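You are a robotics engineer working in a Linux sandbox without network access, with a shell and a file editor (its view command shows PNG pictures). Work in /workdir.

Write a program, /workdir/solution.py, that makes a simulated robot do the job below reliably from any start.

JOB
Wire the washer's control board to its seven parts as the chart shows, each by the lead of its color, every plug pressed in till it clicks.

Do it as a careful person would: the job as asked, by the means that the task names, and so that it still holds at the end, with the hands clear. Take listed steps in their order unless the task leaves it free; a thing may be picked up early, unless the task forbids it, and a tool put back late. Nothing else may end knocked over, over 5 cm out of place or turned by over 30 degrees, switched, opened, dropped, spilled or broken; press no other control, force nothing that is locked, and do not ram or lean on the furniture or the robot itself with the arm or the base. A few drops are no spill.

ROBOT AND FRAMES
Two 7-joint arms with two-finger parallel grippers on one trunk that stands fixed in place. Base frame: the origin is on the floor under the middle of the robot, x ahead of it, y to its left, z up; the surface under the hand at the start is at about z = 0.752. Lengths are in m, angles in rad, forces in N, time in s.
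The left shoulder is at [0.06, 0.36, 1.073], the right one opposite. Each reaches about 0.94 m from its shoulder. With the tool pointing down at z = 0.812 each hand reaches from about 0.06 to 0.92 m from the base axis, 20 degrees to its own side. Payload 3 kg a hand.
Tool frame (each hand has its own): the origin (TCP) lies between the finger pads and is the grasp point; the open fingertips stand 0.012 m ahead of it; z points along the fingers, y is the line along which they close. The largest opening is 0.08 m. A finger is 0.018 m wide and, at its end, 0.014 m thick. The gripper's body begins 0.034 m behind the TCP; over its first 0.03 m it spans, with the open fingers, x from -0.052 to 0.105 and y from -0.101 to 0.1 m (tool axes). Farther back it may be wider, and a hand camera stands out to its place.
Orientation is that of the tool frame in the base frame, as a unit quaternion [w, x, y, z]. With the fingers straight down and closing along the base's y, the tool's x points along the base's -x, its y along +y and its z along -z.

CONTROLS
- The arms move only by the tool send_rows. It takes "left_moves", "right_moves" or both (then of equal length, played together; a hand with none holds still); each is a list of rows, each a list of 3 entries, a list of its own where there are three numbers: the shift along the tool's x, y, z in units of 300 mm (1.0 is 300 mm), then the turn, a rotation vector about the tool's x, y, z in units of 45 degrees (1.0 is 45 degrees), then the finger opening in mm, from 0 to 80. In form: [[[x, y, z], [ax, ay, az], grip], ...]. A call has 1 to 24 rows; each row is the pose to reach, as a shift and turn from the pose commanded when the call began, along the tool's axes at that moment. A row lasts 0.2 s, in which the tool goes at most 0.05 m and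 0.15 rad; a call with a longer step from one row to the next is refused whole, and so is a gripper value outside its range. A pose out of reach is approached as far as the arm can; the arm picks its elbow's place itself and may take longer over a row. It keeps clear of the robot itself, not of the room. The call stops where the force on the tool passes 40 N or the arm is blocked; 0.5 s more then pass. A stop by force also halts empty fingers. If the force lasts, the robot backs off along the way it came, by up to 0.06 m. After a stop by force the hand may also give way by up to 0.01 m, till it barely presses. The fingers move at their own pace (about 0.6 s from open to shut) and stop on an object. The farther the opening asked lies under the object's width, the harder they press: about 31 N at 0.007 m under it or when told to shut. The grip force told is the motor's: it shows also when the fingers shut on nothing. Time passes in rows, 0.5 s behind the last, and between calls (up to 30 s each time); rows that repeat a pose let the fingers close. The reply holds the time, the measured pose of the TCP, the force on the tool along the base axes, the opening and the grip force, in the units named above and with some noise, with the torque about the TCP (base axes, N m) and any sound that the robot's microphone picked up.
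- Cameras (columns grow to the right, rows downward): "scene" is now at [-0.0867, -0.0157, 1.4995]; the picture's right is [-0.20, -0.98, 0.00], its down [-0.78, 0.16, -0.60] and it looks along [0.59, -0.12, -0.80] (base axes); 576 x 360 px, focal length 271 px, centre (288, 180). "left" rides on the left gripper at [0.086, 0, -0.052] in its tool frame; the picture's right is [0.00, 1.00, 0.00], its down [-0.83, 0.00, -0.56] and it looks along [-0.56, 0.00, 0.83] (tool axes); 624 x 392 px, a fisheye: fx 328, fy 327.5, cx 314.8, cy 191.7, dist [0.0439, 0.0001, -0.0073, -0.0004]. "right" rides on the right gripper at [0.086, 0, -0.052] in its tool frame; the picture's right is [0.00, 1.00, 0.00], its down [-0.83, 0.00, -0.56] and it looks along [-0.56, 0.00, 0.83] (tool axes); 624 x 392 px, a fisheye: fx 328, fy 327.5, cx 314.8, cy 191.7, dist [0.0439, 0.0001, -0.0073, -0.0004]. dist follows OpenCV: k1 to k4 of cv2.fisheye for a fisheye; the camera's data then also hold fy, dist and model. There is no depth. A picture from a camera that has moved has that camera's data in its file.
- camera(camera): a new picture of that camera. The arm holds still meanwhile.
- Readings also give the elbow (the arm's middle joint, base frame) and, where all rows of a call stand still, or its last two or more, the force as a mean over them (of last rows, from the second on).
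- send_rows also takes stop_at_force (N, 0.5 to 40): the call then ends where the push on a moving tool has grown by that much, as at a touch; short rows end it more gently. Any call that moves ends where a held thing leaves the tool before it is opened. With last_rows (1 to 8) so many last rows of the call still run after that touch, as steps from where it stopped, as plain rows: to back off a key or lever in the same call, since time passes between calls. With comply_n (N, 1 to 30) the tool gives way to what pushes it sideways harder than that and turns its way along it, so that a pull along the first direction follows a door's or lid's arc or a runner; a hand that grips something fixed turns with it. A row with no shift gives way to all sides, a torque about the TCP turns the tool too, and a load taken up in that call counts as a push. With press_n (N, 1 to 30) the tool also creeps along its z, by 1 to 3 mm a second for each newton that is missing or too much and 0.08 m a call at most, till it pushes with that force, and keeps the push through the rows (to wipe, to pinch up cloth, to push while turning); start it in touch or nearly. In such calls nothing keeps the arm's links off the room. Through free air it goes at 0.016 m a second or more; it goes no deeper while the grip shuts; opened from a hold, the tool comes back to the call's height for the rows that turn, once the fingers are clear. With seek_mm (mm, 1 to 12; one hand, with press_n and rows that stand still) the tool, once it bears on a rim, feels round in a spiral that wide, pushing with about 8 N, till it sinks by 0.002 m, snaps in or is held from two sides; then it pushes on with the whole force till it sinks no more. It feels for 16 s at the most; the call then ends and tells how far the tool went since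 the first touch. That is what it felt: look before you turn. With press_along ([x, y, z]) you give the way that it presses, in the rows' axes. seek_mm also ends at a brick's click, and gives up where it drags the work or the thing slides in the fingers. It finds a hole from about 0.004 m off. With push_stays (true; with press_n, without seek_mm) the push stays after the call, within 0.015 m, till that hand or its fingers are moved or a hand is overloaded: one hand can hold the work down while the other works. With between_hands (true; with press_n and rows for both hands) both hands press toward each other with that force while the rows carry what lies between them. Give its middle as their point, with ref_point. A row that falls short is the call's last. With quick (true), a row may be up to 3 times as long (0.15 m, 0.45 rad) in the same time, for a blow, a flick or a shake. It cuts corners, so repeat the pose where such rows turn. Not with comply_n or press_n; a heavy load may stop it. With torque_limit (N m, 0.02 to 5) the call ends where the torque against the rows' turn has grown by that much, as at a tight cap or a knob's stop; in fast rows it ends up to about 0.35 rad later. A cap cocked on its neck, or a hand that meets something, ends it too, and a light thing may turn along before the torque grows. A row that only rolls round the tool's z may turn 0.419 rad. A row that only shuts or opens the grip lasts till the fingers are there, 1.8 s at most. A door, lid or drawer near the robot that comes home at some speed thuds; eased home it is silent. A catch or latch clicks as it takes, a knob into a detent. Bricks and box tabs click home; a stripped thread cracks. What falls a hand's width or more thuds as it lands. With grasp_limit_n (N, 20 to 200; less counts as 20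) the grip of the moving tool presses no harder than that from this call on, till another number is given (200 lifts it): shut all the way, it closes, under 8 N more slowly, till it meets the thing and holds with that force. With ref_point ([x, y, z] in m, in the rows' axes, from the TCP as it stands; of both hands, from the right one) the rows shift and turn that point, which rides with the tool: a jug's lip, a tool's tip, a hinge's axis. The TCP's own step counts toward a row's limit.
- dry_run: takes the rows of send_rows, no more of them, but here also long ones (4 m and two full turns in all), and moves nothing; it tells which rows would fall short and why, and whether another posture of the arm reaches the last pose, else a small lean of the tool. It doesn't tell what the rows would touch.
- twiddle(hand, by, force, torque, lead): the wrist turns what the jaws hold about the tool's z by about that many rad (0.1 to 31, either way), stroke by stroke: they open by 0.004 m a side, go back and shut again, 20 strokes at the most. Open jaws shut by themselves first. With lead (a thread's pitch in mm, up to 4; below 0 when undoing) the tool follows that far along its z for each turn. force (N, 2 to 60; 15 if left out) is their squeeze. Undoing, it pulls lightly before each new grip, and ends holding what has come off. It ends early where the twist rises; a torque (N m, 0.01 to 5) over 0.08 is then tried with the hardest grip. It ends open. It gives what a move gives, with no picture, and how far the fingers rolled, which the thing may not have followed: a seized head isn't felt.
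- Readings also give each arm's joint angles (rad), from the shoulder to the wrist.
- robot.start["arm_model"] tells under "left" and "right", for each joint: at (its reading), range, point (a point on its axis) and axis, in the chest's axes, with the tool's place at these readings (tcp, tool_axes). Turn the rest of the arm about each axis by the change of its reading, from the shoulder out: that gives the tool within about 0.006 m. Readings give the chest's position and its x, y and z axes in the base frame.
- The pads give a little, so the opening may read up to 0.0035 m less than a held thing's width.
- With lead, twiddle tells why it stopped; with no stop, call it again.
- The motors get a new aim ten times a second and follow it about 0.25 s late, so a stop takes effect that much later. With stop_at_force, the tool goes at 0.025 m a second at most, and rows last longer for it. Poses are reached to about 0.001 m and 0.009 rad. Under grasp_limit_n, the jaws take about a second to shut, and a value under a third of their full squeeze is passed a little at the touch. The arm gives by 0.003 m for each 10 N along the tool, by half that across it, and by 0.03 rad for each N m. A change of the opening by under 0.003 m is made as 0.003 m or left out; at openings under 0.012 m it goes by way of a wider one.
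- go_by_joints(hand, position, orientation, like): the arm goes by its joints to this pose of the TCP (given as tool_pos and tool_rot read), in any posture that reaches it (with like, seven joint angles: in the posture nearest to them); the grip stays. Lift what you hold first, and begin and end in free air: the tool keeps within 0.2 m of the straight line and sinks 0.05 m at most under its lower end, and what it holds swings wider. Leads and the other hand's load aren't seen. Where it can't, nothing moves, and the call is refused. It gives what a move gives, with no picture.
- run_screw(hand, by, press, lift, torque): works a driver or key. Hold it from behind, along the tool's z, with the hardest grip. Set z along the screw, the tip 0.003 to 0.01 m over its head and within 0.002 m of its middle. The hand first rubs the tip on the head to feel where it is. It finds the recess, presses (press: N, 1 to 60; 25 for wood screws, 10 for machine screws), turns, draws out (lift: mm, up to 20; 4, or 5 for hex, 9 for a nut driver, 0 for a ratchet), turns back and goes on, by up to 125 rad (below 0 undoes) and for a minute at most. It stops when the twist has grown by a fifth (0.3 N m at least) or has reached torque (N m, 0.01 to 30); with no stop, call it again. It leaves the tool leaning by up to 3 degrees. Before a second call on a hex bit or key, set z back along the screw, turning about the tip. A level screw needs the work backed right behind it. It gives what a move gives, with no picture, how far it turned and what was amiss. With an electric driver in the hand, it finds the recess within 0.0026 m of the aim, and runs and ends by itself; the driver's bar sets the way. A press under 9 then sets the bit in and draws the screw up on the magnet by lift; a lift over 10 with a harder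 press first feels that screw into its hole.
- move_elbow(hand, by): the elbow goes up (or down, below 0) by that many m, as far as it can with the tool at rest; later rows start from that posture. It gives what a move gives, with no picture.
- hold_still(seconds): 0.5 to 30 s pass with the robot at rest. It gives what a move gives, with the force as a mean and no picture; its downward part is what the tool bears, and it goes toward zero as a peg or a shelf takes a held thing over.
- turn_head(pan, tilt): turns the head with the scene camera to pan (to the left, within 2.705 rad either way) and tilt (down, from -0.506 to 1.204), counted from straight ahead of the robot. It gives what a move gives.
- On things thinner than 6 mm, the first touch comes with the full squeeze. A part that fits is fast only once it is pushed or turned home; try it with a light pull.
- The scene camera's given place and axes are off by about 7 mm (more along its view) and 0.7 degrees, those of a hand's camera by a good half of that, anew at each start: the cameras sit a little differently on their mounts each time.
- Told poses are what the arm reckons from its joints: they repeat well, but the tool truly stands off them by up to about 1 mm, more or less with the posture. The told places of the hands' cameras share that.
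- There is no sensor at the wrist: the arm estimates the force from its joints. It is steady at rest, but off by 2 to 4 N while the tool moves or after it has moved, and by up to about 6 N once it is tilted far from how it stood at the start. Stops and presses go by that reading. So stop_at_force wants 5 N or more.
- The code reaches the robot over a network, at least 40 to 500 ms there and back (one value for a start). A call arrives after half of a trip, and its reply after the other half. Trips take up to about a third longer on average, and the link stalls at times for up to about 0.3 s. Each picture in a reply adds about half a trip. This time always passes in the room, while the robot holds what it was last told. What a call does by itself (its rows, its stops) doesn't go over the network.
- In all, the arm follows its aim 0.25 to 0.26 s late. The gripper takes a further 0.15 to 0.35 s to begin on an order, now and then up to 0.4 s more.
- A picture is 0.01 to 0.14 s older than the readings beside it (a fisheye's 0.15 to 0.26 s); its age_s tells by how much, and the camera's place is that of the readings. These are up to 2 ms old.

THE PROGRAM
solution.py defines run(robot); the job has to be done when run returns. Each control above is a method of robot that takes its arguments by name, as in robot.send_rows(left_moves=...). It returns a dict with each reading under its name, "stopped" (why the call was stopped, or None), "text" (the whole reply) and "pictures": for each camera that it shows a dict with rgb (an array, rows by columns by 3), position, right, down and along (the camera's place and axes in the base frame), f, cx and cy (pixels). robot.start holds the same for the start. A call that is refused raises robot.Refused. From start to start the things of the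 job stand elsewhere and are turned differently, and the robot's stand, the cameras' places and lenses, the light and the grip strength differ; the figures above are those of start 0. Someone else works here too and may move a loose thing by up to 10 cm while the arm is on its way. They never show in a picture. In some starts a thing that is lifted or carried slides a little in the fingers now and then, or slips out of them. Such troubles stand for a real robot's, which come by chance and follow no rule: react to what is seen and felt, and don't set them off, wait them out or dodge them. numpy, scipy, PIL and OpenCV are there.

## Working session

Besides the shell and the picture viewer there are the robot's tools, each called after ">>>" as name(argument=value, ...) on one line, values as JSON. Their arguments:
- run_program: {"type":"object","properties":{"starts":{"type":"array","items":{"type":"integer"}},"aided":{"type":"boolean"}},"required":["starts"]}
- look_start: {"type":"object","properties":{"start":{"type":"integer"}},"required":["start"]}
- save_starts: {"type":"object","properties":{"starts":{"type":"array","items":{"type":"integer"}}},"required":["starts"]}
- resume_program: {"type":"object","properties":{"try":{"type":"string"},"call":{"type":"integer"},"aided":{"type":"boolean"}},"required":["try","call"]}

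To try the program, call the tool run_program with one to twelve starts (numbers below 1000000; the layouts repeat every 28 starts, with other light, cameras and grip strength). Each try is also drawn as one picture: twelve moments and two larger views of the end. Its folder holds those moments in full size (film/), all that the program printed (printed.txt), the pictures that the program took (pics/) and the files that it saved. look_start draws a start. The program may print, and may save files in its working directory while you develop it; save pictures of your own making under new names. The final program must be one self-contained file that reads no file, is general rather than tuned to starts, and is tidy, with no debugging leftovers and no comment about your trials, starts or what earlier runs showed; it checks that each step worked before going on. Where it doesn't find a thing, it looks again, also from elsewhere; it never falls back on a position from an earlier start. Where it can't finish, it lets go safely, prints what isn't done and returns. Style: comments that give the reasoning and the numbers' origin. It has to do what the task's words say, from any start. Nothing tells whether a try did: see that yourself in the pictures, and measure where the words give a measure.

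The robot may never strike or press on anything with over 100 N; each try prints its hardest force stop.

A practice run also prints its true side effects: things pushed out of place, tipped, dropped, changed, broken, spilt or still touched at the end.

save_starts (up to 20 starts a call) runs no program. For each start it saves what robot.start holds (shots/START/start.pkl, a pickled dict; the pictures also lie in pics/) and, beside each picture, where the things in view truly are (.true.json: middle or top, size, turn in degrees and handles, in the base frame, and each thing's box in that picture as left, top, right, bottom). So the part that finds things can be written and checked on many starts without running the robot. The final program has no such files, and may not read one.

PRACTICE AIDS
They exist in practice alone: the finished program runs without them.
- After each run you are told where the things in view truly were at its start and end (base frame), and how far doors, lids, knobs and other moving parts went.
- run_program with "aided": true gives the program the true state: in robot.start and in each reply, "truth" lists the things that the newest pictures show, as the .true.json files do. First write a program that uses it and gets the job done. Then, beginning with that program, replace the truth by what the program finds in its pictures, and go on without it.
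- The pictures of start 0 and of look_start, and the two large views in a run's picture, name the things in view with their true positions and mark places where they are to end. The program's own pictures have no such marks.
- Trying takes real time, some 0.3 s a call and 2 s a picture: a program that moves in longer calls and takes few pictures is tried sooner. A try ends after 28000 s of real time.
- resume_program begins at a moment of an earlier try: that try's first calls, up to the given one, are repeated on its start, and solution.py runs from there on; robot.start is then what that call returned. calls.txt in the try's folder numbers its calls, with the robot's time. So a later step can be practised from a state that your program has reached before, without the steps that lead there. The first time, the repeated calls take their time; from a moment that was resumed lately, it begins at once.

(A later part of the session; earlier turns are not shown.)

```bash
cd /workdir && cat src/60_job.py src/62_table.py src/64_hands.py
```

```text
# ---------------------------------------------------------------------------- the job

def in_hand(slant, under=0.0):
    """The parameters of gripped() for a plug at that slant, its axis that far under the TCP. With
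    the front face 16 mm beyond the TCP, the fingertips stay 4 mm off the socket."""
    x, _, z = turn(rad(slant) * Y) @ [-under, 0, 0.016]
    return np.array([x, z, rad(slant)])


def hand_for(plug, held):
    """The tool's pose in which a plug that is held like this has that pose."""
    return plug @ gripped(held[None]).first().inverse()


def spun(pose, vector):
    """The pose, turned in its place about its own axes."""
    return Pose(pose.place, pose.axes @ turn(vector))


class Job:
    def __init__(self, robot):
        self.rig = Rig(robot)
        self.panel = self.chart = self.wiring = None
        self.seated = set()         # the sockets whose plugs have clicked
        self.held = {}              # per hand, oldest grip first: as for gripped(), or None if just anyhow
        self.straight = set()       # the hands whose plugs are ready to go in
        self.tries = Counter()      # how often a colour was picked, or a socket was tried
        self.random = np.random.default_rng(0)

    def shut_on_body(self, hand):
        """Shuts the fingers, and tells whether they read a body's 16 mm less the pads' give."""
        self.rig.set_grip(hand, 0)
        return 0.0135 < self.rig.width(hand) < 0.0175

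    def release(self, hand, opening):
        self.rig.set_grip(hand, opening)
        self.held.pop(hand, None)
        self.straight.discard(hand)

    # ------------------------------------------------------------------------ the survey

    def rough_panel(self):
        """The head's camera is too coarse to be sure of the holes; it only tells where to look first."""
        guess, _ = find_panel(Picture(self.rig.robot.camera(camera="scene")["pictures"]["scene"]))
        for x, y in [guess.world([0.06, 0.05, 0])[:2]] + [(x, y) for x in (0.5, 0.7) for y in (0, 0.2, -0.2)]:
            panel, holes = find_panel(self.rig.view("left", np.array([x, y, TABLE_Z + 0.045]), 0.36, 0, -20))
            if holes > 11:                  # chance patterns reach 10 holes
                return panel
        raise Trouble("the panel was not found")

    def survey(self):
        """Measures the panel and the hand cameras' mounts, and reads the chart."""
        rig = self.rig
        rig.park(*HANDS)
        rough, views = self.rough_panel(), {}
        for hand in HANDS:
            # Views that differ in distance, yaw and pitch tell the mount's error from the panel's place.
            views[hand] = [rig.view(hand, rough.world([u, SIDE[hand] * v, 0.045]), distance, rough.yaw + SIDE[hand] * yaw, pitch)
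                           for u, v, distance, yaw, pitch in
                           ((0.06, 0.14, 0.34, 0, -20), (0.04, 0.05, 0.26, 80, -45), (0.06, -0.08, 0.3, 0, -20),
                            (0.06, 0.05, 0.26, -70, -15), (0.02, 0.0, 0.18, 0, 0), (0.14, 0.1, 0.2, 0, 0))]
            rig.park(hand)
        fit = calibrate(views, rough)
        if fit is None:
            raise Trouble("the sockets could not be measured")
        self.panel, rig.mount = fit
        for hand in HANDS:
            rig.arms[hand].limit = ROOM + SIDE[hand] * self.panel.origin[1]
        rig.white = {hand: white_of(views[hand][2], self.panel) for hand in HANDS}
        for distance, pitch in ((0.36, 25), (0.42, 10)):
            for hand in HANDS:
                picture = rig.view(hand, self.panel.world([0.3, 0, 0.15]), distance, self.panel.yaw - SIDE[hand] * 10, pitch)
                rig.park(hand)
                found = read_chart(picture, self.panel)
                if found:
                    self.wiring, self.chart = found
                    return
        raise Trouble("the chart could not be read")

    def clears_chart(self, pose):
        """The sheet is 0.4 m wide and 0.28 m high and leans back by 30 degrees; 12 mm are kept from it."""
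        x, y, height = self.chart.local(pose.point(HAND_POINTS)).T
        return not ((x > 0.58 * height - 0.055) & (x < 0.25) & (abs(y) < 0.215) & (height < 0.29)).any()

    def has_room(self, pose):
        """Whether a hand in this pose keeps off the table, the chart and the panel with its plugs."""
        u, v, height = self.panel.local(pose.point(HAND_POINTS)).T
        at_panel = (u > -0.025) & (u < 0.22) & (abs(v) < np.where(u < 0.1, 0.16, 0.215)) & (height < 0.1)
        return self.clears_chart(pose) and not (at_panel | (height < -0.004)).any()

    # ------------------------------------------------------------------------ off the table

    def on_bare_table(self, point):
        u, v, _ = self.panel.local(point)
        x, y, _ = self.chart.local(point)
        return u > -0.15 and not (-0.04 < u < 0.23 and abs(v) < 0.22) and not (-0.04 < x < 0.4 and abs(y) < 0.2)

    def look_down(self, hand, target, distance):
        """From as steeply above as the arm reaches: 0.55 m from the shoulder it must begin to lean."""
        far = np.linalg.norm(target[:2] - [0.06, SIDE[hand] * 0.36])
        return self.rig.view(hand, target, distance, self.panel.yaw, np.clip(-25 + 150 * (far - 0.55), -25, 15))

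    def lying_near(self, hand, u, v):
        """The plugs of the open leads that lie round (u, v), as (cost, colour, parameters), the
        best first. Cheap are those that drag nothing along and have room for the fingers."""
        target, span = self.panel.world([u, v, 0]), np.arange(-0.34, 0.34, 0.001)
        picture = self.look_down(hand, target, 0.42)
        found = {}
        for colour in self.open_leads():
            ends = [values for values in lying_plugs(picture, colour, target[0] + span, target[1] + span)
                    if self.on_bare_table(np.r_[values[:2], TABLE_Z])][:2]
            if ends:
                found[colour] = np.array(ends)
        outline = np.array([[0, y, z] for y in (-0.008, 0.008) for z in np.linspace(-BODY_LENGTH, NOSE_LENGTH, 6)])
        taken = np.concatenate([lying(end[None]).first().point(outline) for ends in found.values() for end in ends] + [np.ones((1, 3))])
        choices = []
        for colour, ends in found.items():
            tangled = [0] * len(ends)
            if len(found) > 1:          # a lead lies in a U whose middle is 85 mm behind its plugs
                plugs = lying(ends)
                picture = self.look_down(hand, (plugs.place - 0.085 * plugs.axes[..., 2]).mean(0), 0.24)
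                tangled = tangles(picture, colour, ends, set(found) - {colour})
            for values, tangle in zip(ends, tangled):
                # The open fingers take up 27 mm to each side and, at a slant, 19 mm along the body.
                _, y, z = lying(values[None]).first().inverse().point(taken).T
                crowding = ramp(np.minimum(0.029 - abs(y), 0.021 - abs(z + 0.016))[abs(y) > 0.009].max(), 0, 0.006)
                choices.append((tangle + 1.5 * crowding + 2 * self.tries[colour] * self.random.random(), colour, values))
        return sorted(choices, key=lambda choice: choice[0])

    def plan_grasp(self, hand, choices):
        """The best plug with a way to take it: (colour, parameters, the tool's pose in the plug's
        frame, held as for gripped()), or None. The slanted grip is the one that can be straightened;
        any other costs a change of hands. A lean about the plug's axis gains reach."""
        ways = [(0.1 * (lean != 0), lean, 45, 0) for lean in (0, 12, -12)]
        ways += [(0.7 + abs(slant - 90) / 200 + abs(lean) / 100, lean, slant, flip)
                 for lean in (0, 14, -14) for slant in (90, 65, 112) for flip in (0, np.pi)]
        plans = [(cost + way[0], colour, values, way[1:]) for cost, colour, values in choices for way in ways]
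        for _, colour, values, (lean, slant, flip) in sorted(plans, key=lambda plan: plan[0]):
            held = in_hand(slant, 0.0075 + abs(lean) / 5000)        # keeps the lower fingertip off the table
            hold = spun(hand_for(Pose(np.zeros(3), turn(rad(lean) * Z)), held), flip * Z)
            grasp = lying(values[None]).first() @ hold
            if self.has_room(grasp) and self.rig.reaches(hand, [grasp.shifted(Z * 0.15), grasp]):
                return colour, values, hold, held if slant == 45 else None
        return None

    def take(self, hand, colour, values, hold):
        """Grips a lying plug after a close look at it."""
        rig = self.rig
        grasp = lying(values[None]).first() @ hold
        rig.grip[hand] = 44
        rig.move(**{hand: [grasp.shifted(Z * 0.15), grasp.shifted(Z * 0.055)]})
        picture = rig.look(hand)
        plug, score, _ = fit_plug([(picture, likeness(picture, colour))], lying, values, np.array([0.003, 0.003, 0.1]))
        if score < 0.45:
            raise Trouble("the plug is no longer where it was")
        grasp = plug @ hold
        rig.grip[hand] = 26
        rig.move(**{hand: [grasp.shifted(Z * 0.04), grasp.shifted(Z * 0.022)]})
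        if rig.lower(hand, grasp, 8) > 0.005:
            rig.set_grip(hand, 56)          # a finger that stands on a neighbour drags it aside
            raise Trouble("something lies in the fingers' way")
        if not self.shut_on_body(hand):
            rig.set_grip(hand, 40)
            raise Trouble("the fingers did not close on the plug alone")

    def pick(self, hand, colour, values, hold, held):
        """Takes a lying plug and lifts its lead clear of the others."""
        rig = self.rig
        self.tries[colour] += 1
        self.take(hand, colour, values, hold)
        self.held[hand] = held
        # A cable that lay across this one ends up on the shoulder of the hanging plug, on the side
        # where its nose was. So the plug is lifted just off the table where the U's bend was, and
        # carried on that way, out from under it; but never toward the table's near edge.
        start = rig.pose(hand).place
        out = unit(np.array([max(-np.cos(values[2]), 0), -np.sin(values[2]), 0]))
        upright = attitude(SIDE[hand] * 60, -15)

        def over(by, height, axes=upright):
            return rig.arms[hand].within_reach(Pose(np.r_[(start + by * out)[:2], TABLE_Z + height], axes))

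        rig.move(0.025, **{hand: [over(0.05, 0.14, rig.pose(hand).axes), over(0.09, 0.25), over(0.09, 0.355)]})
        rig.move(0.02, **{hand: [over(0.2, 0.36)]})
        rig.move(0.03, **{hand: [over(0.12, 0.46)]})
        rig.call("hold_still", seconds=1)
        rig.look(hand)
        rig.move(0.02, **{hand: [rig.pose(hand).shifted(-0.08 * X)]})
        rig.call("hold_still", seconds=1)
        rig.look(hand)

    def lay_down(self, hand):
        """Lays the hanging lead out on the table, from beside the panel outward, and lets it go."""
        rig, side = self.rig, SIDE[hand]
        u = min(self.random.uniform(0, 0.15), 0.62 - self.panel.origin[0])
        axes = attitude(-side * 90, -20)
        path = [Pose(self.panel.world([u, side * v, height]), axes) for v, height in ((0.33, 0.42), (0.31, 0.3), (0.4, 0.16), (0.48, 0.05))]
        rig.move(0.025, **{hand: path})
        rig.lower(hand, path[-1].shifted(-0.025 * Z), 8)
        self.release(hand, 50)
        rig.move(**{hand: [path[-1].shifted(0.08 * Z)]})

    # ------------------------------------------------------------------------ between the hands

    def high_place(self, hand):
        """Where this hand's plug is worked on while the other end hangs free. Both arms reach
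        every pose that is needed within these bounds."""
        x, y, _ = self.panel.origin
        return np.array([np.clip(x + 0.03, 0.48, 0.58), np.clip(y + SIDE[hand] * 0.24, -0.27, 0.27), 1.26])

    def straighten(self, hand, colour, tip):
        """Takes the plug anew from behind, while the other hand holds its nose at tip."""
        rig, vise, side = self.rig, OTHER[hand], SIDE[hand]
        # The vise's fingertips stay 4 mm off the body, twice what the pictures may be off.
        plug = Pose(tip + side * (NOSE_LENGTH + 0.002) * Y, attitude(side * 90, -90))
        level = Pose(tip, attitude(-side * 90, -90))
        upright, back = spun(level, -side * rad(90) * Z), -side * Y
        rig.grip[vise] = 34
        rig.move(0.035, **{hand: [hand_for(plug, self.held[hand])], vise: [upright.shifted(0.2 * back)]})
        try:
            rig.move(**{vise: [upright.shifted(0.045 * back)]})
            tool, pictures = rig.pose(hand), [rig.look(camera) for camera in HANDS]
            _, _, self.held[hand] = fit_plug([(p, likeness(p, colour)) for p in pictures], lambda values: tool @ gripped(values),
                                             self.held[hand], np.array([0.004, 0.004, 0.2]), trust=0.01)
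            rig.move(0.015, **{hand: [hand_for(plug, self.held[hand])], vise: [upright.shifted(0.02 * back)]})
            rig.move(0.015, **{vise: [upright]})
            rig.set_grip(vise, 0)
            if not 0.006 < rig.width(vise) < 0.0145:
                raise Trouble("the nose was missed")
            rig.set_grip(hand, 32)
            # The width tells how the nose is rolled; its wide side has to end up along the tool's x.
            jaws = upright if rig.width(vise) > 0.009 else level
            rig.move(**{hand: [hand_for(plug, in_hand(0))], vise: [jaws]})
            self.held[hand] = in_hand(0)
            if not self.shut_on_body(hand):
                raise Trouble("the plug was missed in the vise")
            self.straight.add(hand)
        finally:
            rig.set_grip(hand, 0)
            rig.set_grip(vise, 34)
            rig.move(**{vise: [rig.pose(vise).shifted(0.02 * back), upright.shifted(0.045 * back), upright.shifted(0.16 * back)]})

    def grasp_in_air(self, hand, plug):
        """The handiest way to take a hanging plug, as (the pose before, the grasp, held)."""
        ways = []
        for slant in (52, 40):          # at more slant, the hand's camera would meet the vise
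            for quarter in range(4):
                held, face = in_hand(slant, 0.003), spun(plug, quarter * rad(90) * Z)
                grasp = hand_for(face, held)
                x, _, z = grasp.axes[2]         # the way the cable rises, in the tool frame
                if (z > -0.2 or x < z) and self.has_room(grasp):       # it passes the hand's back
                    cost = apart(grasp, Pose(grasp.place, attitude(-SIDE[hand] * 70, 52)))[1] + (slant < 50) / 2
                    ways.append((cost, grasp.shifted(0.05 * face.axes[:, 0]), grasp, held))
        for _, before, grasp, held in sorted(ways, key=lambda way: way[0]):
            if self.rig.reaches(hand, [before, grasp]):
                return before, grasp, held
        raise Trouble("the hanging plug cannot be reached")

    def catch(self, hand, colour):
        """Takes the plug that hangs from the other hand. Their backs face each other, so the cable
        will run between them in a plain arch, without a twist."""
        rig, other, side = self.rig, OTHER[hand], SIDE[hand]
        top = self.high_place(other)
        guess = top + [0, side * 0.02, -0.28]
        # A plug that was held before hangs askew from a kink; further tries turn it another way.
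        facing = side * (90, 90, 20, -50, 150)[self.tries["catch", colour] % 5]
        self.tries["catch", colour] += 1
        rig.grip[hand] = 70
        # Down first, then round: the other way the cable would wind round a finger.
        closing = rig.pose(other).axes[:, 1]
        yaw = np.degrees(np.arctan2(-closing[0], closing[1]))
        wait = Pose(guess + [-0.03, side * 0.26, 0.1], attitude(-side * 50, 40))
        rig.move(0.035, **{other: [Pose(top, attitude(yaw, 0)), Pose(top, attitude(facing, 0))], hand: [wait, wait]})
        views = [(p, likeness(p, colour)) for p in [rig.view(hand, guess, 0.2, -side * yaw, 45) for yaw in (50, 90)]]
        span = np.arange(-0.09, 0.091, 0.003)
        plug, score, values = loose_plug(views, guess + np.stack(np.meshgrid(span, span, span), -1).reshape(-1, 3))
        if score < 0.5:
            raise Trouble("no plug hangs there")
        before = self.grasp_in_air(hand, plug)[0]
        rig.move(**{hand: [before.shifted(0.04 * unit(before.place - plug.place)), before]})
        picture = rig.look(hand)
        plug, _, _ = fit_plug(views + [(picture, likeness(picture, colour))], loose, values, LOOSE_SPREAD)
        before, grasp, held = self.grasp_in_air(hand, plug)
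        rig.grip[hand] = 44
        rig.move(0.02, **{hand: [before, grasp]})
        if not self.shut_on_body(hand):
            rig.set_grip(hand, 44)
            rig.move(**{hand: [before]})
            raise Trouble("the hanging plug was missed")
        self.held[hand] = held

    def let_hang(self, hand):
        """Lowers this hand's plug till it nearly hangs from the other hand, and lets it go."""
        rig, other, side = self.rig, OTHER[hand], SIDE[hand]
        top, mine, theirs = self.high_place(other), attitude(-side * 90, 0), attitude(side * 90, 25)
        x, y, _ = (rig.pose(hand).place + rig.pose(other).place) / 2
        rig.move(0.03, **{hand: [Pose([x, y + side * 0.09, 1.1], mine), Pose(top + [0, side * 0.14, -0.2], mine)],
                          other: [Pose([x, y - side * 0.09, 1.1], theirs), Pose(top, theirs)]})
        self.release(hand, 50)
        rig.move(**{hand: [rig.pose(hand).shifted([0, side * 0.14, 0.04])]})
```

```bash
cd /workdir && cat src/66_plugging.py src/68_order.py dev/debug.py dev/e7.py dev/tr.sh dev/ed.py
```

```text
    # ------------------------------------------------------------------------ plugging in

    def socket_of(self, hand, colour):
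        """The part goes to the arm on its side, since the other may not reach it."""
        board, part = self.wiring[colour]
        return part if SIDE[hand] * (self.panel.sockets[part, 1] + 1e-6) > 0 else board

    def home(self, hand, socket):
        """The tool's pose with a straight plug seated. The cable leaves at the hand's back and keeps
        that bend, so the back is turned to the other row: then no cable falls over a socket."""
        poses = [hand_for(Pose(self.panel.sockets[socket], attitude(self.panel.yaw + yaw, 0)), in_hand(0)) for yaw in (0, 180)]
        return poses[socket >= 7 and self.clears_chart(poses[1])]

    def bring(self, hand, socket):
        """Carries a straight plug to over its socket."""
        rig, other, side = self.rig, OTHER[hand], SIDE[hand]
        home, now = self.home(hand, socket), rig.pose(hand)
        over, above = home.shifted(Z * 0.06), rig.arms[hand].within_reach(home.shifted(Z * 0.17))
        if apart(now, over)[0] < 0.06:
            return
        if other in self.held:
            # The other hand follows 0.18 m aside: the cable is 0.28 m long, and the hands need 0.13 m.
            wait = Pose(self.panel.world([0.075, SOCKETS[socket, 1] - side * 0.18, 0.18]), attitude(side * 90, 25))
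            beside = Pose([now.place[0], now.place[1] - side * 0.18, 1.02], wait.axes)
            rig.move(0.035, **{hand: [Pose(np.r_[now.place[:2], 1.1], now.axes), above, over],
                               other: [beside, wait.shifted(Z * 0.08), wait]})
        else:
            rig.park(other)
            # Down first, then round, with the cable hanging clear of the fingers.
            place = now.place + [0, -side * 0.03, -0.03]
            turning = [rig.arms[hand].within_reach(Pose(place, axes)) for axes in (attitude(side * 55, 0), home.axes)]
            rig.move(0.035, **{hand: turning + [above.shifted(Z * -0.05), over]})

    def press(self, hand, force, **options):
        """Presses down, and tells whether a plug clicked."""
        rows = {hand + "_moves": [[[0, 0, 0], [0, 0, 0], 0]] * 8}
        return "snap" in str(self.rig.call("send_rows", **rows, press_n=force, **options).get("heard"))

    def insert(self, hand, colour):
        rig, socket = self.rig, self.socket_of(hand, colour)
        home = self.home(hand, socket)
        self.bring(hand, socket)
        rig.look(hand)
        self.tries[socket] += 1
        rig.move(0.02, **{hand: [home.shifted(Z * (NOSE_LENGTH + 0.005))]})
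        if self.tries[socket] % 2 == 0:
            # A cable may lie across the hole: the nose comes down 10 mm beside it and sweeps it off.
            aside = self.panel.axes @ [0.007 if socket >= 7 else -0.007, 0.007 if self.tries[socket] % 4 else -0.007, 0] * 1.4
            rig.move(**{hand: [home.shifted(aside + Z * (NOSE_LENGTH + 0.01))]})
            rig.lower(hand, home.shifted(aside + Z * (NOSE_LENGTH - 0.004)), 6)
            start = rig.pose(hand).shifted(Z * 0.002)
            rig.move(0.005, **{hand: [start, start.shifted(-1.4 * aside), start.shifted(-aside)]})
        rig.play({hand: home}, 0.003, stop_at_force=6)
        clicked = self.press(hand, 27, seek_mm=4)           # push fits take up to 25 N
        if not clicked and rig.pose(hand).place[2] - home.place[2] < NOSE_LENGTH - 0.003:
            clicked = self.press(hand, 30)
            self.press(hand, 1)
        if not clicked:
            rig.look(hand)
            rig.play({hand: rig.pose(hand).shifted(Z * 0.03)}, 0.01)
            if self.tries[socket] % 2 == 0:
                self.straight.discard(hand)
            raise Trouble("the plug did not click")
        self.seated.add(socket)
        self.release(hand, 26)
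        rig.move(0.02, **{hand: [home.shifted(Z * 0.05), rig.arms[hand].within_reach(home.shifted(Z * 0.14))]})

    def unplug(self, hand, colour):
        """Draws a lead out again whose other end got loose: hanging, that end can be caught."""
        rig, socket = self.rig, self.socket_of(hand, colour)
        grasp = self.home(hand, socket)
        rig.park(*HANDS)
        rig.grip[hand] = 28
        rig.move(**{hand: [grasp.shifted(Z * 0.2), grasp.shifted(Z * 0.05)]})
        if rig.lower(hand, grasp, 10) > 0.004 or not self.shut_on_body(hand):
            rig.set_grip(hand, 28)
            raise Trouble("the seated plug was missed")
        self.held[hand] = in_hand(0)
        self.seated.discard(socket)
        rig.move(0.004, **{hand: [grasp.shifted(Z * 0.025)]})
        rig.move(0.02, **{hand: [grasp.shifted(Z * 0.38)]})

    # ------------------------------------------------------------------------ the order of work

    def advance(self, colour):
        """Does the next step on this lead, whatever became of the last; False when there is none."""
        rig = self.rig
        for hand in list(self.held):
            if rig.width(hand) < 0.006:         # the fingers have shut: the plug slipped out
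                self.release(hand, 40)
        holders = list(self.held)
        seated = [hand for hand in HANDS if self.socket_of(hand, colour) in self.seated]
        if not holders:
            if len(seated) != 1:
                return False
            self.unplug(seated[0], colour)
            return True
        hand, side = holders[0], SIDE[holders[0]]
        if hand in self.straight and (seated or len(holders) == 2):
            self.insert(hand, colour)
        elif len(holders) == 2:
            self.let_hang(hand)
        elif seated:
            # 0.22 m over the seated plug, the cable is still slack and the hands clear the panel.
            _, v, height = SOCKETS[self.socket_of(seated[0], colour)]
            tip = self.panel.world([0.075, v - side * 0.03, height + 0.22])
            holder = Pose(tip + side * 0.03 * Y, attitude(side * 90, -38))
            tip += rig.arms[hand].within_reach(holder).place - holder.place
            if rig.pose(hand).axes[1, 2] * side > -0.4:         # not yet facing the other hand
                rig.move(**{OTHER[hand]: [Pose(tip + [-0.02, -side * 0.25, 0.04], attitude(0, 0))]})
                rig.move(0.035, **{hand: [rig.arms[hand].within_reach(Pose(tip + [0, side * 0.06, -0.02], attitude(0, 0)))]})
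            self.straighten(hand, colour, tip)
        elif hand in self.straight or self.held[hand] is None:
            self.catch(OTHER[hand], colour)
        else:
            self.straighten(hand, colour, self.high_place(hand))
        return True

    def step_back(self, colour):
        """Gives up one grip, so that the lead gets into a simpler state."""
        hand = next(iter(self.held))
        if len(self.held) == 2:
            self.let_hang(hand)
        elif self.seated & set(self.wiring[colour]):
            v = SOCKETS[list(self.wiring[colour]), 1].mean()
            self.rig.park(OTHER[hand])
            self.rig.play({hand: self.rig.arms[hand].within_reach(Pose(self.panel.world([0.075, v, 0.2]), attitude(0, 0)))})
            self.rig.lower(hand, self.rig.pose(hand).shifted(-0.11 * Z), 8)
            self.release(hand, 40)
        else:
            self.lay_down(hand)

    def wire(self, colour):
        """Works on a lead till both its ends are seated, or neither is seated or held."""
        troubles = 0
        for _ in range(40):         # a lead takes five steps if all goes well
            try:
                if troubles >= 5 and self.held:
                    troubles = 0
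                    self.step_back(colour)
                elif not self.advance(colour):
                    break
            except Trouble:
                troubles += 1
                # Parking restores an arm's posture, but a hand that the cable ties has to stay.
                tied = len(self.held) == 2 or self.seated & set(self.wiring[colour])
                if troubles % 2 == 0:
                    self.rig.park(*[hand for hand in HANDS if not (tied and hand in self.held)])
        else:
            raise Trouble("the " + colour + " lead could not be plugged in")
        self.rig.park(*HANDS)

    def open_leads(self):
        return [colour for colour in COLOURS if not self.seated >= set(self.wiring[colour])]

    def wire_all(self):
        for hand in HANDS * 2:
            for _ in range(12):
                if not self.open_leads():
                    return
                try:
                    plan = self.plan_grasp(hand, self.lying_near(hand, 0.08, SIDE[hand] * 0.33))
                    if not plan:
                        break
                    self.pick(hand, *plan)
                except Trouble:
                    pass
                if self.held:
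                    self.wire(plan[0])
                else:
                    self.rig.park(hand)
            self.rig.park(hand)

# ---- debug hooks (development builds only)
import time as _time, pickle as _pickle
_log=open('log.txt','w'); _T=[0.0]; _N=[0]; _fits=[]; _K={'left':0,'right':0}
np.set_printoptions(precision=4,suppress=True,linewidth=200)
def note(*a): print(f'{_T[0]:6.1f} #{_N[0]}',*a,file=_log,flush=True)
_call=Rig.call
def _c(self,control,**k):
    r=_call(self,control,**k); _T[0]=r['time']; _N[0]+=1
    f={h:np.round(r[h+'_wrist_force']) for h in HANDS}
    low=min(r[h+'_elbow'][2] for h in HANDS)
    if low<0.9: note('   ELBOW',r['left_elbow'],r['right_elbow'])
    if r['stopped'] or r.get('heard') or control!='send_rows' or 'press_n' in k or max(np.linalg.norm(v) for v in f.values())>12:
        note('  ',control,[x[0] for x in k if x[-5:]=='moves'],'stopped:',str(r['stopped']).split('; the commanded')[0].replace('the force on the tool changed by as much as was asked','TOUCH').replace('it sank and bears again, or is held from two sides','SANK'),'heard:',r.get('heard'),f['left'],f['right'],[l for l in r['text'].split('\n') if not l.startswith(('left_','right_','chest','head','time','heard','stopped','left joint','right joint'))])
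    return r
Rig.call=_c
_look=Rig.look; _reach=Rig.reaches
_pics=[]
def _l(self,hand):
    import sys
    p=_look(self,hand); _N[0]+=1; _K[hand]+=1; p.name=f'{hand}{_K[hand]}'; p.cal=(self.mount[hand],self.white[hand])
    f=sys._getframe(1)
    while f.f_code.co_name in('view','look_down','<listcomp>'): f=f.f_back
    _pics.append((p.name,f.f_code.co_name,_C[0],_N[0],p.cal,{h:(self.pose(h).place,self.pose(h).axes) for h in HANDS})); _pickle.dump(_pics,open('pics.pkl','wb'))
    return p
Rig.look=_l
_sg=Rig.set_grip
def _s(self,hand,o):
    _sg(self,hand,o)
    if o==0: note('   shut',hand,round(self.width(hand)*1000,1))
Rig.set_grip=_s
_fit=fit_plug
def fit_plug(views,poses,start,spread,*a,**k):
    P,sc,v=_fit(views,poses,start,spread,*a,**k)
    import sys; who=sys._getframe(1).f_code.co_name
    if who=='<genexpr>': who=sys._getframe(2).f_code.co_name
    if who not in('lying_plugs','<listcomp>','loose_plug'):
        note('   fit',who,[getattr(w[0],'name','') for w in views],round(sc,2),'start',np.round(start,4),'->',np.round(v,4))
        _fits.append(dict(who=who,views=[(w[0].name,w[0].cal) for w in views],place=P.place,axes=P.axes,score=sc,values=v,start=start,colour=_C[0]))
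        _pickle.dump(_fits,open('fits.pkl','wb'))
    return P,sc,v
_C=[None]
def _wrap(name):
    f=getattr(Job,name)
    def g(self,*a,**k):
        note(name,*[x for x in a if isinstance(x,(str,int,np.ndarray))])
        for x in a:
            if isinstance(x,str) and x in COLOURS: _C[0]=x
        try: return f(self,*a,**k)
        except Trouble as t: note(' TROUBLE in',name,':',t); raise
    setattr(Job,name,g)
for _n in ('survey','take','pick','let_hang','lay_down','step_back','shed','straighten','catch','insert','unplug','wire','inspect','let_go'):
    if hasattr(Job,_n): _wrap(_n)
_cal=calibrate
def calibrate(*a):
    r=_cal(*a); note('calibrate',r and r[0].values); return r
_play=Rig.play
def _p(self,paths,*a,**k):
    r=_play(self,paths,*a,**k)
    if r:
        for h in paths: note('   play',h,'miss',np.round((self.pose(h).place-paths[h].place)*1000,1),np.round(turn_vector(self.pose(h).axes@paths[h].axes.T),3),*([] if 'as was asked' in r else [self.reading[h+'_wrist_force'],self.reading[h+'_joint angles'],r[:60]]))
    return r
Rig.play=_p
_la=Job.lying_near
def _la2(self,*a):
    r=_la(self,*a); note('lying',a[:3],[(round(float(c),2),n,np.round(v,3).tolist()) for c,n,v in r]); return r
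Job.lying_near=_la2

_pg=Job.plan_grasp
def _pg2(self,*a):
    n=_N[0]; r=_pg(self,*a); note('plan',r and (r[0],r[1],r[3]),'dry runs',_N[0]-n); return r
Job.plan_grasp=_pg2
_fp=find_panel
def find_panel(p):
    r=_fp(p); note('holes',round(float(r[1]),1)); return r
_sv=Job.survey
def _sv2(self):
    _sv(self); _pickle.dump(dict(panel=self.panel.values,chart=self.chart.values,wiring=self.wiring,mount=self.rig.mount,white=self.rig.white),open('survey.pkl','wb'))
Job.survey=_sv2
_lp=loose_plug
def loose_plug(views,places):
    P,sc,v=_lp(views,places); note('   fit loose',[getattr(w[0],'name','') for w in views],round(sc,2),np.round(v,4)); return P,sc,v
_call2=Rig.call; _Q=[]
def _c2(self,control,**k):
    import sys
    q0={h:self.reading[h+'_joint angles'] for h in HANDS}; p0={h:(self.pose(h).place,self.pose(h).axes) for h in HANDS}
    r=_call2(self,control,**k)
    f=sys._getframe(1); names=[]
    while f: names.append(f.f_code.co_name); f=f.f_back
    _Q.append(dict(n=_N[0],control=control,k=k,q0=q0,p0=p0,q1={h:r[h+'_joint angles'] for h in HANDS},elbow={h:r[h+'_elbow'] for h in HANDS},stopped=r['stopped'],who=[n for n in names if n[0]!='_' and n!='g'][:5],text=r['text'] if control!='send_rows' or 'short' in r['text'] else ''))
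    if len(_Q)%20==0 or control!='send_rows': _pickle.dump(_Q,open('calls.pkl','wb'))
    return r
Rig.call=_c2
def run(robot):
    job=Job(robot); job.survey()
    try:
        job.wire_all()
        job.rig.view('left',job.panel.world([.07,0.03,.05]),.3,0,-20); job.rig.park('left')
    except Trouble as t:
        print('Trouble',t)
    for c in ('scene','left','right'): robot.camera(camera=c)
    print('open',job.open_leads())
#!/bin/bash
# tr.sh RUN [n]: troubles per start
for d in /workdir/runs/$1_start*; do echo "== ${d##*start}"; grep -E "TROUBLE|ELBOW|thud|pop|stopped: [^N].*(force|block)|step_back|lay_down|unplug|let_hang|shed" $d/log.txt | grep -v "in pick" | sed -e 's/  */ /g' -e 's/TROUBLE in //' | cut -c1-${3:-130} | awk '{k=$0; sub(/^ *[0-9.]+ #[0-9]+ +/,"",k); if(k!=last) print; last=k}' | head -${2:-12}; done
def sub(p,a,b):
    s=open(p).read(); assert s.count(a)==1,(p,a[:40],s.count(a)); open(p,'w').write(s.replace(a,b))
def cut(p,a,z,b):
    s=open(p).read(); i=s.index(a); j=s.index(z,i) if z else len(s); open(p,'w').write(s[:i]+b+s[j:])
```

```bash
cd /workdir && cat src/20_picture.py src/30_colour.py src/35_chart.py src/40_plug.py
```

```text
# ---------------------------------------------------------------------------- pictures

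class Picture:
    """A picture with its camera. mount corrects the told place (shift and turn, camera axes);
    white is the colour that this camera gives to grey things."""

    def __init__(self, data, mount=np.zeros(6), white=np.ones(3)):
        self.data = data
        self.rgb = np.ascontiguousarray(data["rgb"] / white, np.float32)
        self.size = np.array(self.rgb.shape[1::-1])
        u, _, vt = np.linalg.svd(np.stack([data["right"], data["down"], data["along"]], 1))
        self.told = np.array(data["position"]), u @ vt
        self.focal = np.array([data["f"], data.get("fy", data["f"])])
        self.centre = np.array([data["cx"], data["cy"]])
        self.dist = data.get("dist")
        self.set_mount(mount)

    def set_mount(self, mount):
        place, axes = self.told
        self.place, self.axes = place + axes @ mount[:3], axes @ turn(mount[3:])

    def _stretch(self, angle):
        k, a2 = self.dist, angle * angle
        return 1 + a2 * (k[0] + a2 * (k[1] + a2 * (k[2] + a2 * k[3])))

    def project(self, points):
        q = (points - self.place) @ self.axes
        if self.dist is None:
            return self.centre + self.focal * q[..., :2] / np.maximum(q[..., 2:], 1e-3)
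        r = np.hypot(q[..., :1], q[..., 1:2]) + 1e-9
        angle = np.minimum(np.arctan2(r, q[..., 2:]), 1.5)
        return self.centre + self.focal * q[..., :2] * (angle * self._stretch(angle) / r)

    def ray(self, pixels):
        xy = (np.asarray(pixels, float) - self.centre) / self.focal
        r = np.linalg.norm(xy, axis=-1, keepdims=True) + 1e-9
        if self.dist is None:
            angle = np.arctan(r)
        else:
            angle = r
            for _ in range(6):
                angle = r / self._stretch(angle)
        return np.concatenate([xy * np.sin(angle) / r, np.cos(angle)], -1) @ self.axes.T

    def at_height(self, pixels, z):
        d = self.ray(pixels)
        return self.place + d * (z - self.place[2]) / d[..., 2:]

    def shows(self, points, margin=2):
        uv = self.project(points)
        return np.all((uv > margin) & (uv < self.size - 1 - margin), -1)

    def hide_pads(self, tool, opening):
        """Paints the fingers' black pads grey, since they would pass for a black plug."""
        for side in (1, -1):
            pad = [[x, side * (opening / 2 + y), z] for x in (-0.011, 0.011) for y in (-0.002, 0.017) for z in (-0.014, 0.014)]
            cv2.fillConvexPoly(self.rgb, cv2.convexHull(np.int32(self.project(tool.point(pad)))), (128, 128, 128))

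    def at(self, points, image=None):
        """What the picture (or an image derived from it) shows at these points in space."""
        return sample(self.rgb if image is None else image, self.project(points))


def sample(image, pixels):
    flat = pixels.reshape(-1, 2).astype(np.float32)
    count = len(flat)
    # cv2.remap takes only maps with sides under 32767, so the list is folded into rows.
    flat = np.concatenate([flat, np.zeros((-count % 512, 2), np.float32)]).reshape(-1, 512, 2)
    values = cv2.remap(image, flat, None, cv2.INTER_LINEAR, borderMode=cv2.BORDER_REPLICATE)
    return values.reshape((-1,) + image.shape[2:])[:count].reshape(pixels.shape[:-1] + image.shape[2:])


def level_grid(xs, ys, z):
    gx, gy = np.meshgrid(xs, ys, indexing="ij")
    return np.stack([gx, gy, np.full_like(gx, z)], -1)


def ramp(value, low, high):
    return np.clip((value - low) / (high - low), 0, 1)


# ---------------------------------------------------------------------------- the panel

class Panel:
    def __init__(self, x, y, z, yaw):
        self.values = np.array([x, y, z, yaw])
        self.origin, self.axes, self.yaw = self.values[:3], turn(yaw * Z), np.degrees(yaw)
        self.sockets = self.world(SOCKETS)

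    def world(self, local):
        return self.origin + np.asarray(local, float) @ self.axes.T

    def local(self, points):
        return (points - self.origin) @ self.axes


def find_panel(picture):
    """The panel's rough place, from the pattern of 14 dark holes in white blocks, and how many
    holes' worth of that pattern were seen there."""
    step = 0.002
    xs, ys = np.arange(0.15, 1.0, step), np.arange(-0.6, 0.6, step)
    holes = []
    for z in SOCKETS[[0, 7], 2]:
        light = np.log(picture.at(level_grid(xs, ys, TABLE_Z + z)).min(-1) + 20)
        smooth = cv2.blur(light, (3, 3))
        rim = np.min([np.roll(smooth, s, (0, 1)) for s in ((0, 4), (0, -4), (4, 0), (-5, 0))], 0)
        holes.append(cv2.dilate(ramp(rim - cv2.blur(light, (3, 4)), 0, 0.5), np.ones((3, 3))))
    best, panel = -1.0, None
    for yaw in rad(np.arange(-40, 41)):
        shifts = np.round(SOCKETS @ turn(yaw * Z).T / step).astype(int)
        score = sum(np.roll(holes[k // 7], -s[:2], (0, 1)) for k, s in enumerate(shifts))
        score = cv2.blur(score, (2, 2))
        i, j = np.unravel_index(score.argmax(), score.shape)
        if score[i, j] > best:
            best, panel = score[i, j], Panel(xs[i], ys[j], TABLE_Z, yaw)
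    return panel, best


def hole_pixel(picture, guess):
    """The pixel of the middle of the hole that lies within 8 mm of guess, or None."""
    span = np.arange(-24, 25) * 0.0004
    patch = level_grid(span, span, 0.0)
    for _ in range(5):
        if not picture.shows(guess + patch[::48, ::48]).all():
            return None
        grey = picture.at(guess + patch).mean(-1)
        dark, light = np.percentile(grey, [5, 75])
        if light < 1.6 * dark + 10:
            return None
        weight = ramp(grey, (dark + 5 * light) / 6 * 0.8 + dark * 0.2, (5 * dark + light) / 6)
        guess = guess + np.average(patch.reshape(-1, 3), 0, weight.ravel())
    # The hole measures 9 by 12.5 mm; anything dark at the patch's rim is something in the way.
    clear = max(weight[[0, -1]].max(), weight[:, [0, -1]].max()) < 0.4
    return picture.project(guess) if clear and 80 < weight.sum() * 0.16 < 150 else None


def calibrate(views, panel):
    """Fits the panel's place and both cameras' mounts to the holes in all views at once.
    Returns None if too few holes were seen, or if they miss their places by over a pixel."""
    seen = []
    for hand in HANDS:
        for picture in views[hand]:
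            # The mount's error may put the holes 1 cm off, so each view is first matched alone.
            span = np.arange(-10, 11) * 0.002
            shifts = level_grid(span, span, 0.0).reshape(-1, 1, 3)
            light = np.log(cv2.GaussianBlur(picture.rgb.min(-1), (0, 0), 1.5) + 20)
            places = panel.sockets + shifts
            rim = np.min([picture.at(places + d, light) for d in (X * 0.009, X * -0.009, Y * 0.008, Y * -0.008)], 0)
            shift = shifts[np.clip(rim - picture.at(places, light), 0, 1).sum(1).argmax(), 0]
            pixels = {k: hole_pixel(picture, s + shift) for k, s in enumerate(panel.sockets)}
            found = [k for k in pixels if pixels[k] is not None]
            if len(found) >= 5:
                seen.append((hand, picture, found, np.array([pixels[k] for k in found])))
    if min(sum(s[0] == hand for s in seen) for hand in HANDS) < 3:
        return None

    def misses(x):
        sockets, rows = Panel(*x[:4]).sockets, []
        for hand, picture, found, pixels in seen:
            picture.set_mount(x[4:10] if hand == "left" else x[10:])
            rows.append((picture.project(sockets[found]) - pixels).ravel())
        return np.concatenate(rows)

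    fit = least_squares(misses, np.r_[panel.values, np.zeros(12)], x_scale=0.001, loss="soft_l1", f_scale=0.5)
    if np.median(abs(fit.fun)) > 1:
        return None
    return Panel(*fit.x[:4]), {"left": fit.x[4:10], "right": fit.x[10:]}


def white_of(picture, panel):
    """This camera's colour for the grey plate, read on the bare strip between the rows."""
    strip = panel.world(level_grid(np.linspace(0.06, 0.085, 6), np.linspace(-0.15, 0.15, 30), 0.01))
    colour = np.median(picture.at(strip).reshape(-1, 3), 0)
    return colour / colour.mean()


# ---------------------------------------------------------------------------- colours

# Per colour: the hues (degrees) where it begins, is sure, is still sure and ends, and the
# saturations where it begins and is sure. The bounds lie halfway to the neighbours; the wooden
# top has a hue of 37 and a saturation up to 0.45. "board" is the green of the control board.
HUES = {"red": (-26, -14, 7, 14, 0.35, 0.6), "orange": (10, 16, 27, 33, 0.45, 0.65),
        "yellow": (42, 49, 62, 72, 0.3, 0.52), "green": (75, 110, 133, 146, 0.22, 0.48),
        "blue": (195, 210, 235, 247, 0.2, 0.5), "purple": (246, 258, 285, 320, 0.2, 0.48),
        "board": (110, 130, 150, 170, 0.25, 0.45)}
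COLOURS = ("red", "orange", "yellow", "green", "blue", "purple", "black")


def likeness(picture, colour, vivid=1.0):
    """An image that is 1 where the picture has this colour and 0 where it has not."""
    hue, saturation, value = np.moveaxis(cv2.cvtColor(picture.rgb, cv2.COLOR_RGB2HSV), -1, 0)
    light = value / np.percentile(value, 80)        # the exposure changes from picture to picture
    if colour == "black":
        return ramp(light / vivid, 0.5, 0.22) * ramp(saturation * light, 0.16, 0.09)
    begin, sure, last, end, pale, full = HUES[colour]
    hue = (hue - begin) % 360 + begin
    return (ramp(hue, begin, sure) * ramp(hue, end, last) * ramp(saturation * vivid, pale, full)
            * ramp(light, 0.06, 0.14))


# ---------------------------------------------------------------------------- the chart

def read_chart(picture, panel):
    """Returns {colour: (board socket, part socket)} and the chart's frame, or None.

    The chart is a map of the panel: its green band is the board and its boxes are the parts,
    both in the panel's order. The band measures 0.382 by 0.066 m and its upper edge lies
    0.075 m over the table; the sheet leans back by 30 degrees and its lines are 0.13 m tall."""
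    def on_sheet(places, left, up):
        """Points of the sheet, for each place (x, y, yaw) of the band's upper edge."""
        local = np.stack([up * np.sin(rad(30)), left, 0.075 + up * np.cos(rad(30))], -1)
        return local @ turn(places[:, 2:] * Z).transpose(0, 2, 1) + np.insert(places[:, None, :2], 2, TABLE_Z, -1)

    left, up = (g.ravel() for g in np.meshgrid(np.arange(-0.225, 0.226, 0.01), np.arange(-0.085, 0.026, 0.01)))
    sign = np.where((abs(left) < 0.191) & (up < 0) & (up > -0.066), 1.0, -1.0)
    green = cv2.blur(likeness(picture, "board"), (7, 7))
    place = search(lambda places, _: picture.at(on_sheet(places, left, up), green) @ sign,
                   [*panel.world([0.33, 0, 0])[:2], 0], [0.05, 0.07, 0.25], 25)

    maps = [likeness(picture, colour, vivid=1.4) for colour in COLOURS]     # print is paler than plastic
    rows = []
    for pitch, heights in ((0.05, (0.008, 0.012, 0.016)), (0.056, (0.11, 0.115, 0.12, 0.125))):
        slot, up, across = np.meshgrid(pitch * (3 - np.arange(7)), heights, np.linspace(-0.018, 0.018, 37), indexing="ij")
        windows = on_sheet(place[None], (slot + across).ravel(), up.ravel()).reshape(slot.shape + (3,))
        score = np.array([picture.at(windows, m).max(2).mean(1) for m in maps])
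        _, slots = linear_sum_assignment(-score)
        # Six clear lines settle the seventh, which a bright picture may bleach.
        if np.sort(score[np.arange(7), slots])[1] < 0.4:
            return None
        rows.append(slots)
    wiring = {colour: (int(rows[0][k]), 7 + int(rows[1][k])) for k, colour in enumerate(COLOURS)}
    return wiring, Panel(*place[:2], TABLE_Z, place[2])


# ---------------------------------------------------------------------------- plugs

class Pose:
    """A place and axes in space; or many of them, stacked along the first index."""

    def __init__(self, place, axes):
        self.place, self.axes = np.asarray(place, float), np.asarray(axes, float)

    def __matmul__(self, inner):
        return Pose(self.place + (self.axes @ inner.place[..., None])[..., 0], self.axes @ inner.axes)

    def inverse(self):
        return Pose(-self.place @ self.axes, self.axes.T)

    def point(self, local):
        return self.place + np.asarray(local, float) @ self.axes.T

    def shifted(self, by):
        return Pose(self.place + by, self.axes)

    def first(self):
        return Pose(self.place[0], self.axes[0])


def plug_edges():
    """Points along the coloured edges of a plug, as arrays: the point, the normals of the two
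    faces that meet there, the radius of the rounding and the length that the point stands for."""
    rows, rounding = [], 0.0008
    half, middle = np.array([BODY, BODY, BODY_LENGTH]) / 2 - rounding, -Z * BODY_LENGTH / 2
    for a, b, along in ((X, Y, Z), (Y, Z, X), (Z, X, Y)):
        for n, m in ((a, b), (a, -b), (-a, b), (-a, -b)):
            rows += [(middle + (n + m + along * t) * half, n, m, rounding, along @ half / 2) for t in (-0.8, -0.3, 0.3, 0.8)]
    for n, m in ((X, Y), (X, -Y), (-X, Y), (-X, -Y)):       # the boot, and the cable's straight start
        rows += [(-Z * (BODY_LENGTH + back), n, m, radius, 0.004)
                 for back, radius in ((0.002, 0.003), (0.006, 0.0025), (0.011, 0.0017))]
    return [np.array(column) for column in zip(*rows)]


EDGES = plug_edges()


def outline_score(views, plugs, width):
    """For each of many plug poses: how well its outline has the colour inside and not outside,
    from 0 to 1. views are pairs of a picture and its likeness; width is the tolerance in m."""
    points, n, m, radius, length = EDGES
    total = 0.0
    for picture, like in views:
        sight = ((picture.place - plugs.place)[:, None] @ plugs.axes) - points
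        k, e = np.nonzero(((sight * n).sum(-1) > 0) != ((sight * m).sum(-1) > 0))      # on the outline
        distance = np.linalg.norm(sight[k, e], axis=-1)
        out = np.cross(np.cross(n, m)[e], sight[k, e]) / distance[:, None]
        weight = np.linalg.norm(out, axis=-1) * length[e]
        out = unit(out * np.sign((out * (n + m)[e]).sum(-1, keepdims=True)))
        # Under 1.5 pixels the lens's blur decides, not the tolerance.
        step = np.maximum(width, 1.5 * distance / picture.focal[0])
        offsets = radius[e, None] + np.array([-1, -0.4, 0.4, 1]) * step[:, None]
        offsets = np.where(radius[e, None] > 0.001, np.maximum(offsets, 0), offsets)   # stay within the thin boot
        local = points[e, None] + offsets[..., None] * out[:, None]
        contrast = picture.at(plugs.place[k, None] + local @ plugs.axes[k].transpose(0, 2, 1), like) @ [0.5, 0.5, -0.5, -0.5]
        total = total + np.bincount(k, weight * contrast) / np.bincount(k, weight)
    return total / len(views)


def fit_plug(views, poses, start, spread, trust=0.0):
    """The best of the poses(parameters) near start, as (pose, score, parameters). With trust,
    parameters one spread from the start have to score that much better."""
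    def score(values, done):
        penalty = trust * np.square((values - start) / spread).sum(-1)
        return outline_score(views, poses(values), 0.005 * 0.16 ** done) - penalty

    best = search(score, start, spread, 14, 150)[None]
    return poses(best).first(), outline_score(views, poses(best), 0.003)[0], best[0]


def lying(values):
    """Plugs flat on the table, by the body's middle (x, y) and the nose's heading."""
    axes = turn(values[:, 2:3] * Z) @ np.stack([Z, -Y, X], 1)
    return Pose(np.insert(values[:, :2], 2, TABLE_Z + BODY / 2, 1) + axes[..., 2] * BODY_LENGTH / 2, axes)


def loose(values):
    """Plugs in any pose, by the body's middle, the roll and the lean (about x and y) from nose down."""
    axes = turn(np.insert(values[:, 4:], 2, 0, 1)) @ turn(values[:, 3:4] * Z) @ attitude(0, 0)
    return Pose(values[:, :3] + axes[..., 2] * BODY_LENGTH / 2, axes)


def gripped(values):
    """Plugs between the pads, in the tool frame: x and z of the front face, and the slant."""
    return Pose(np.insert(values[:, :2], 1, 0, 1), turn(values[:, 2:] * Y))


LOOSE_SPREAD = np.array([0.003, 0.003, 0.003, 0.3, 0.15, 0.15])


def loose_plug(views, places):
    """The plug whose body shows in all views near one of these places, as fit_plug gives it."""
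    def blobs(picture, like):
        size = int(0.014 * picture.focal[0] / np.linalg.norm(places.mean(0) - picture.place))
        return picture.at(places, cv2.blur(like, (size, size)) - 0.7 * cv2.blur(like, (3 * size, 3 * size)))

    middle = places[np.min([blobs(*view) for view in views], 0).argmax()]
    # A body's outline is much alike from several sides, so the fit starts from all round.
    leans = [(0, 0)] + [(lean * np.cos(a), lean * np.sin(a)) for lean in (0.75, 1.45) for a in rad(np.arange(0, 360, 45))]
    fits = [fit_plug(views, loose, np.r_[middle, roll, lean], LOOSE_SPREAD) for lean in leans for roll in rad([0, 45])]
    return max(fits, key=lambda fit: fit[1])


def lying_plugs(picture, colour, xs, ys):
    """The plugs of this colour that lie within the grid xs, ys (1 mm apart), best first."""
    like, grid = likeness(picture, colour), level_grid(xs, ys, TABLE_Z + 0.01)
    seen = picture.at(grid, like) * picture.shows(grid)
    # A body fills a 13 mm square, which no cable does, and leaves most of a 41 mm square free.
    blobs = cv2.blur(seen, (13, 13)) - np.maximum(cv2.blur(seen, (41, 41)) - 0.3, 0) * 2
    found = []
    for _ in range(6):
        i, j = np.unravel_index(blobs.argmax(), blobs.shape)
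        if blobs[i, j] < 0.55:
            break
        near = np.s_[max(i - 14, 0):i + 15, max(j - 14, 0):j + 15]
        x, y, _ = np.average(grid[near].reshape(-1, 3), 0, np.maximum(blobs[near] - 0.5, 0).ravel())
        blobs[near] = 0
        headings = np.array([[x, y, a] for a in rad(np.arange(0, 360, 10))])
        start = headings[outline_score([(picture, like)], lying(headings), 0.004).argmax()]
        fits = [fit_plug([(picture, like)], lying, start + [0, 0, flip], [0.002, 0.002, 0.15]) for flip in (0, np.pi)]
        _, score, values = max(fits, key=lambda fit: fit[1])
        if score > 0.45 and all(np.linalg.norm(values[:2] - other[:2]) > 0.012 for _, other in found):
            found.append((score, values))
    return [values for _, values in sorted(found, key=lambda plug: -plug[0])]


def tangles(picture, colour, ends, others):
    """How badly lifting each of a lead's lying plugs would drag the other leads along.

    0: nothing lies on this lead. 1: from this end, the cable passes over another before it dives
    under one, so lifting undoes half of their clasp. 2: it dives first, and would wind the other
    round itself. A cable that dives shows as two pieces in the picture."""
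    step, corner = 0.0005, np.mean([end[:2] for end in ends], 0) - 0.2
    grid = level_grid(corner[0] + step * np.arange(800), corner[1] + step * np.arange(800), TABLE_Z + 0.003)

    def pieces(of):
        mask = (picture.at(grid, likeness(picture, of, vivid=1.2)) > 0.4) & picture.shows(grid)
        _, labels, stats, _ = cv2.connectedComponentsWithStats(np.uint8(mask))
        return labels * (stats[labels, cv2.CC_STAT_AREA] > 200)     # under 14 mm of cable is noise

    labels = pieces(colour)
    own = [labels[i - 8:i + 8, j - 8:j + 8].max()
           for i, j in (np.clip((end[:2] - corner) / step, 8, 792).astype(int) for end in ends)]
    if len(own) == 2 and own[0] == own[1] > 0:
        return [0, 0]
    theirs = [pieces(other) for other in others]
    beside = [cv2.dilate(np.uint8(labels == piece), np.ones((7, 7))) > 0 for piece in own]
    return [1 if any(len(set(other[near]) - {0}) > 1 for other in theirs) else 2 for near in beside]
```

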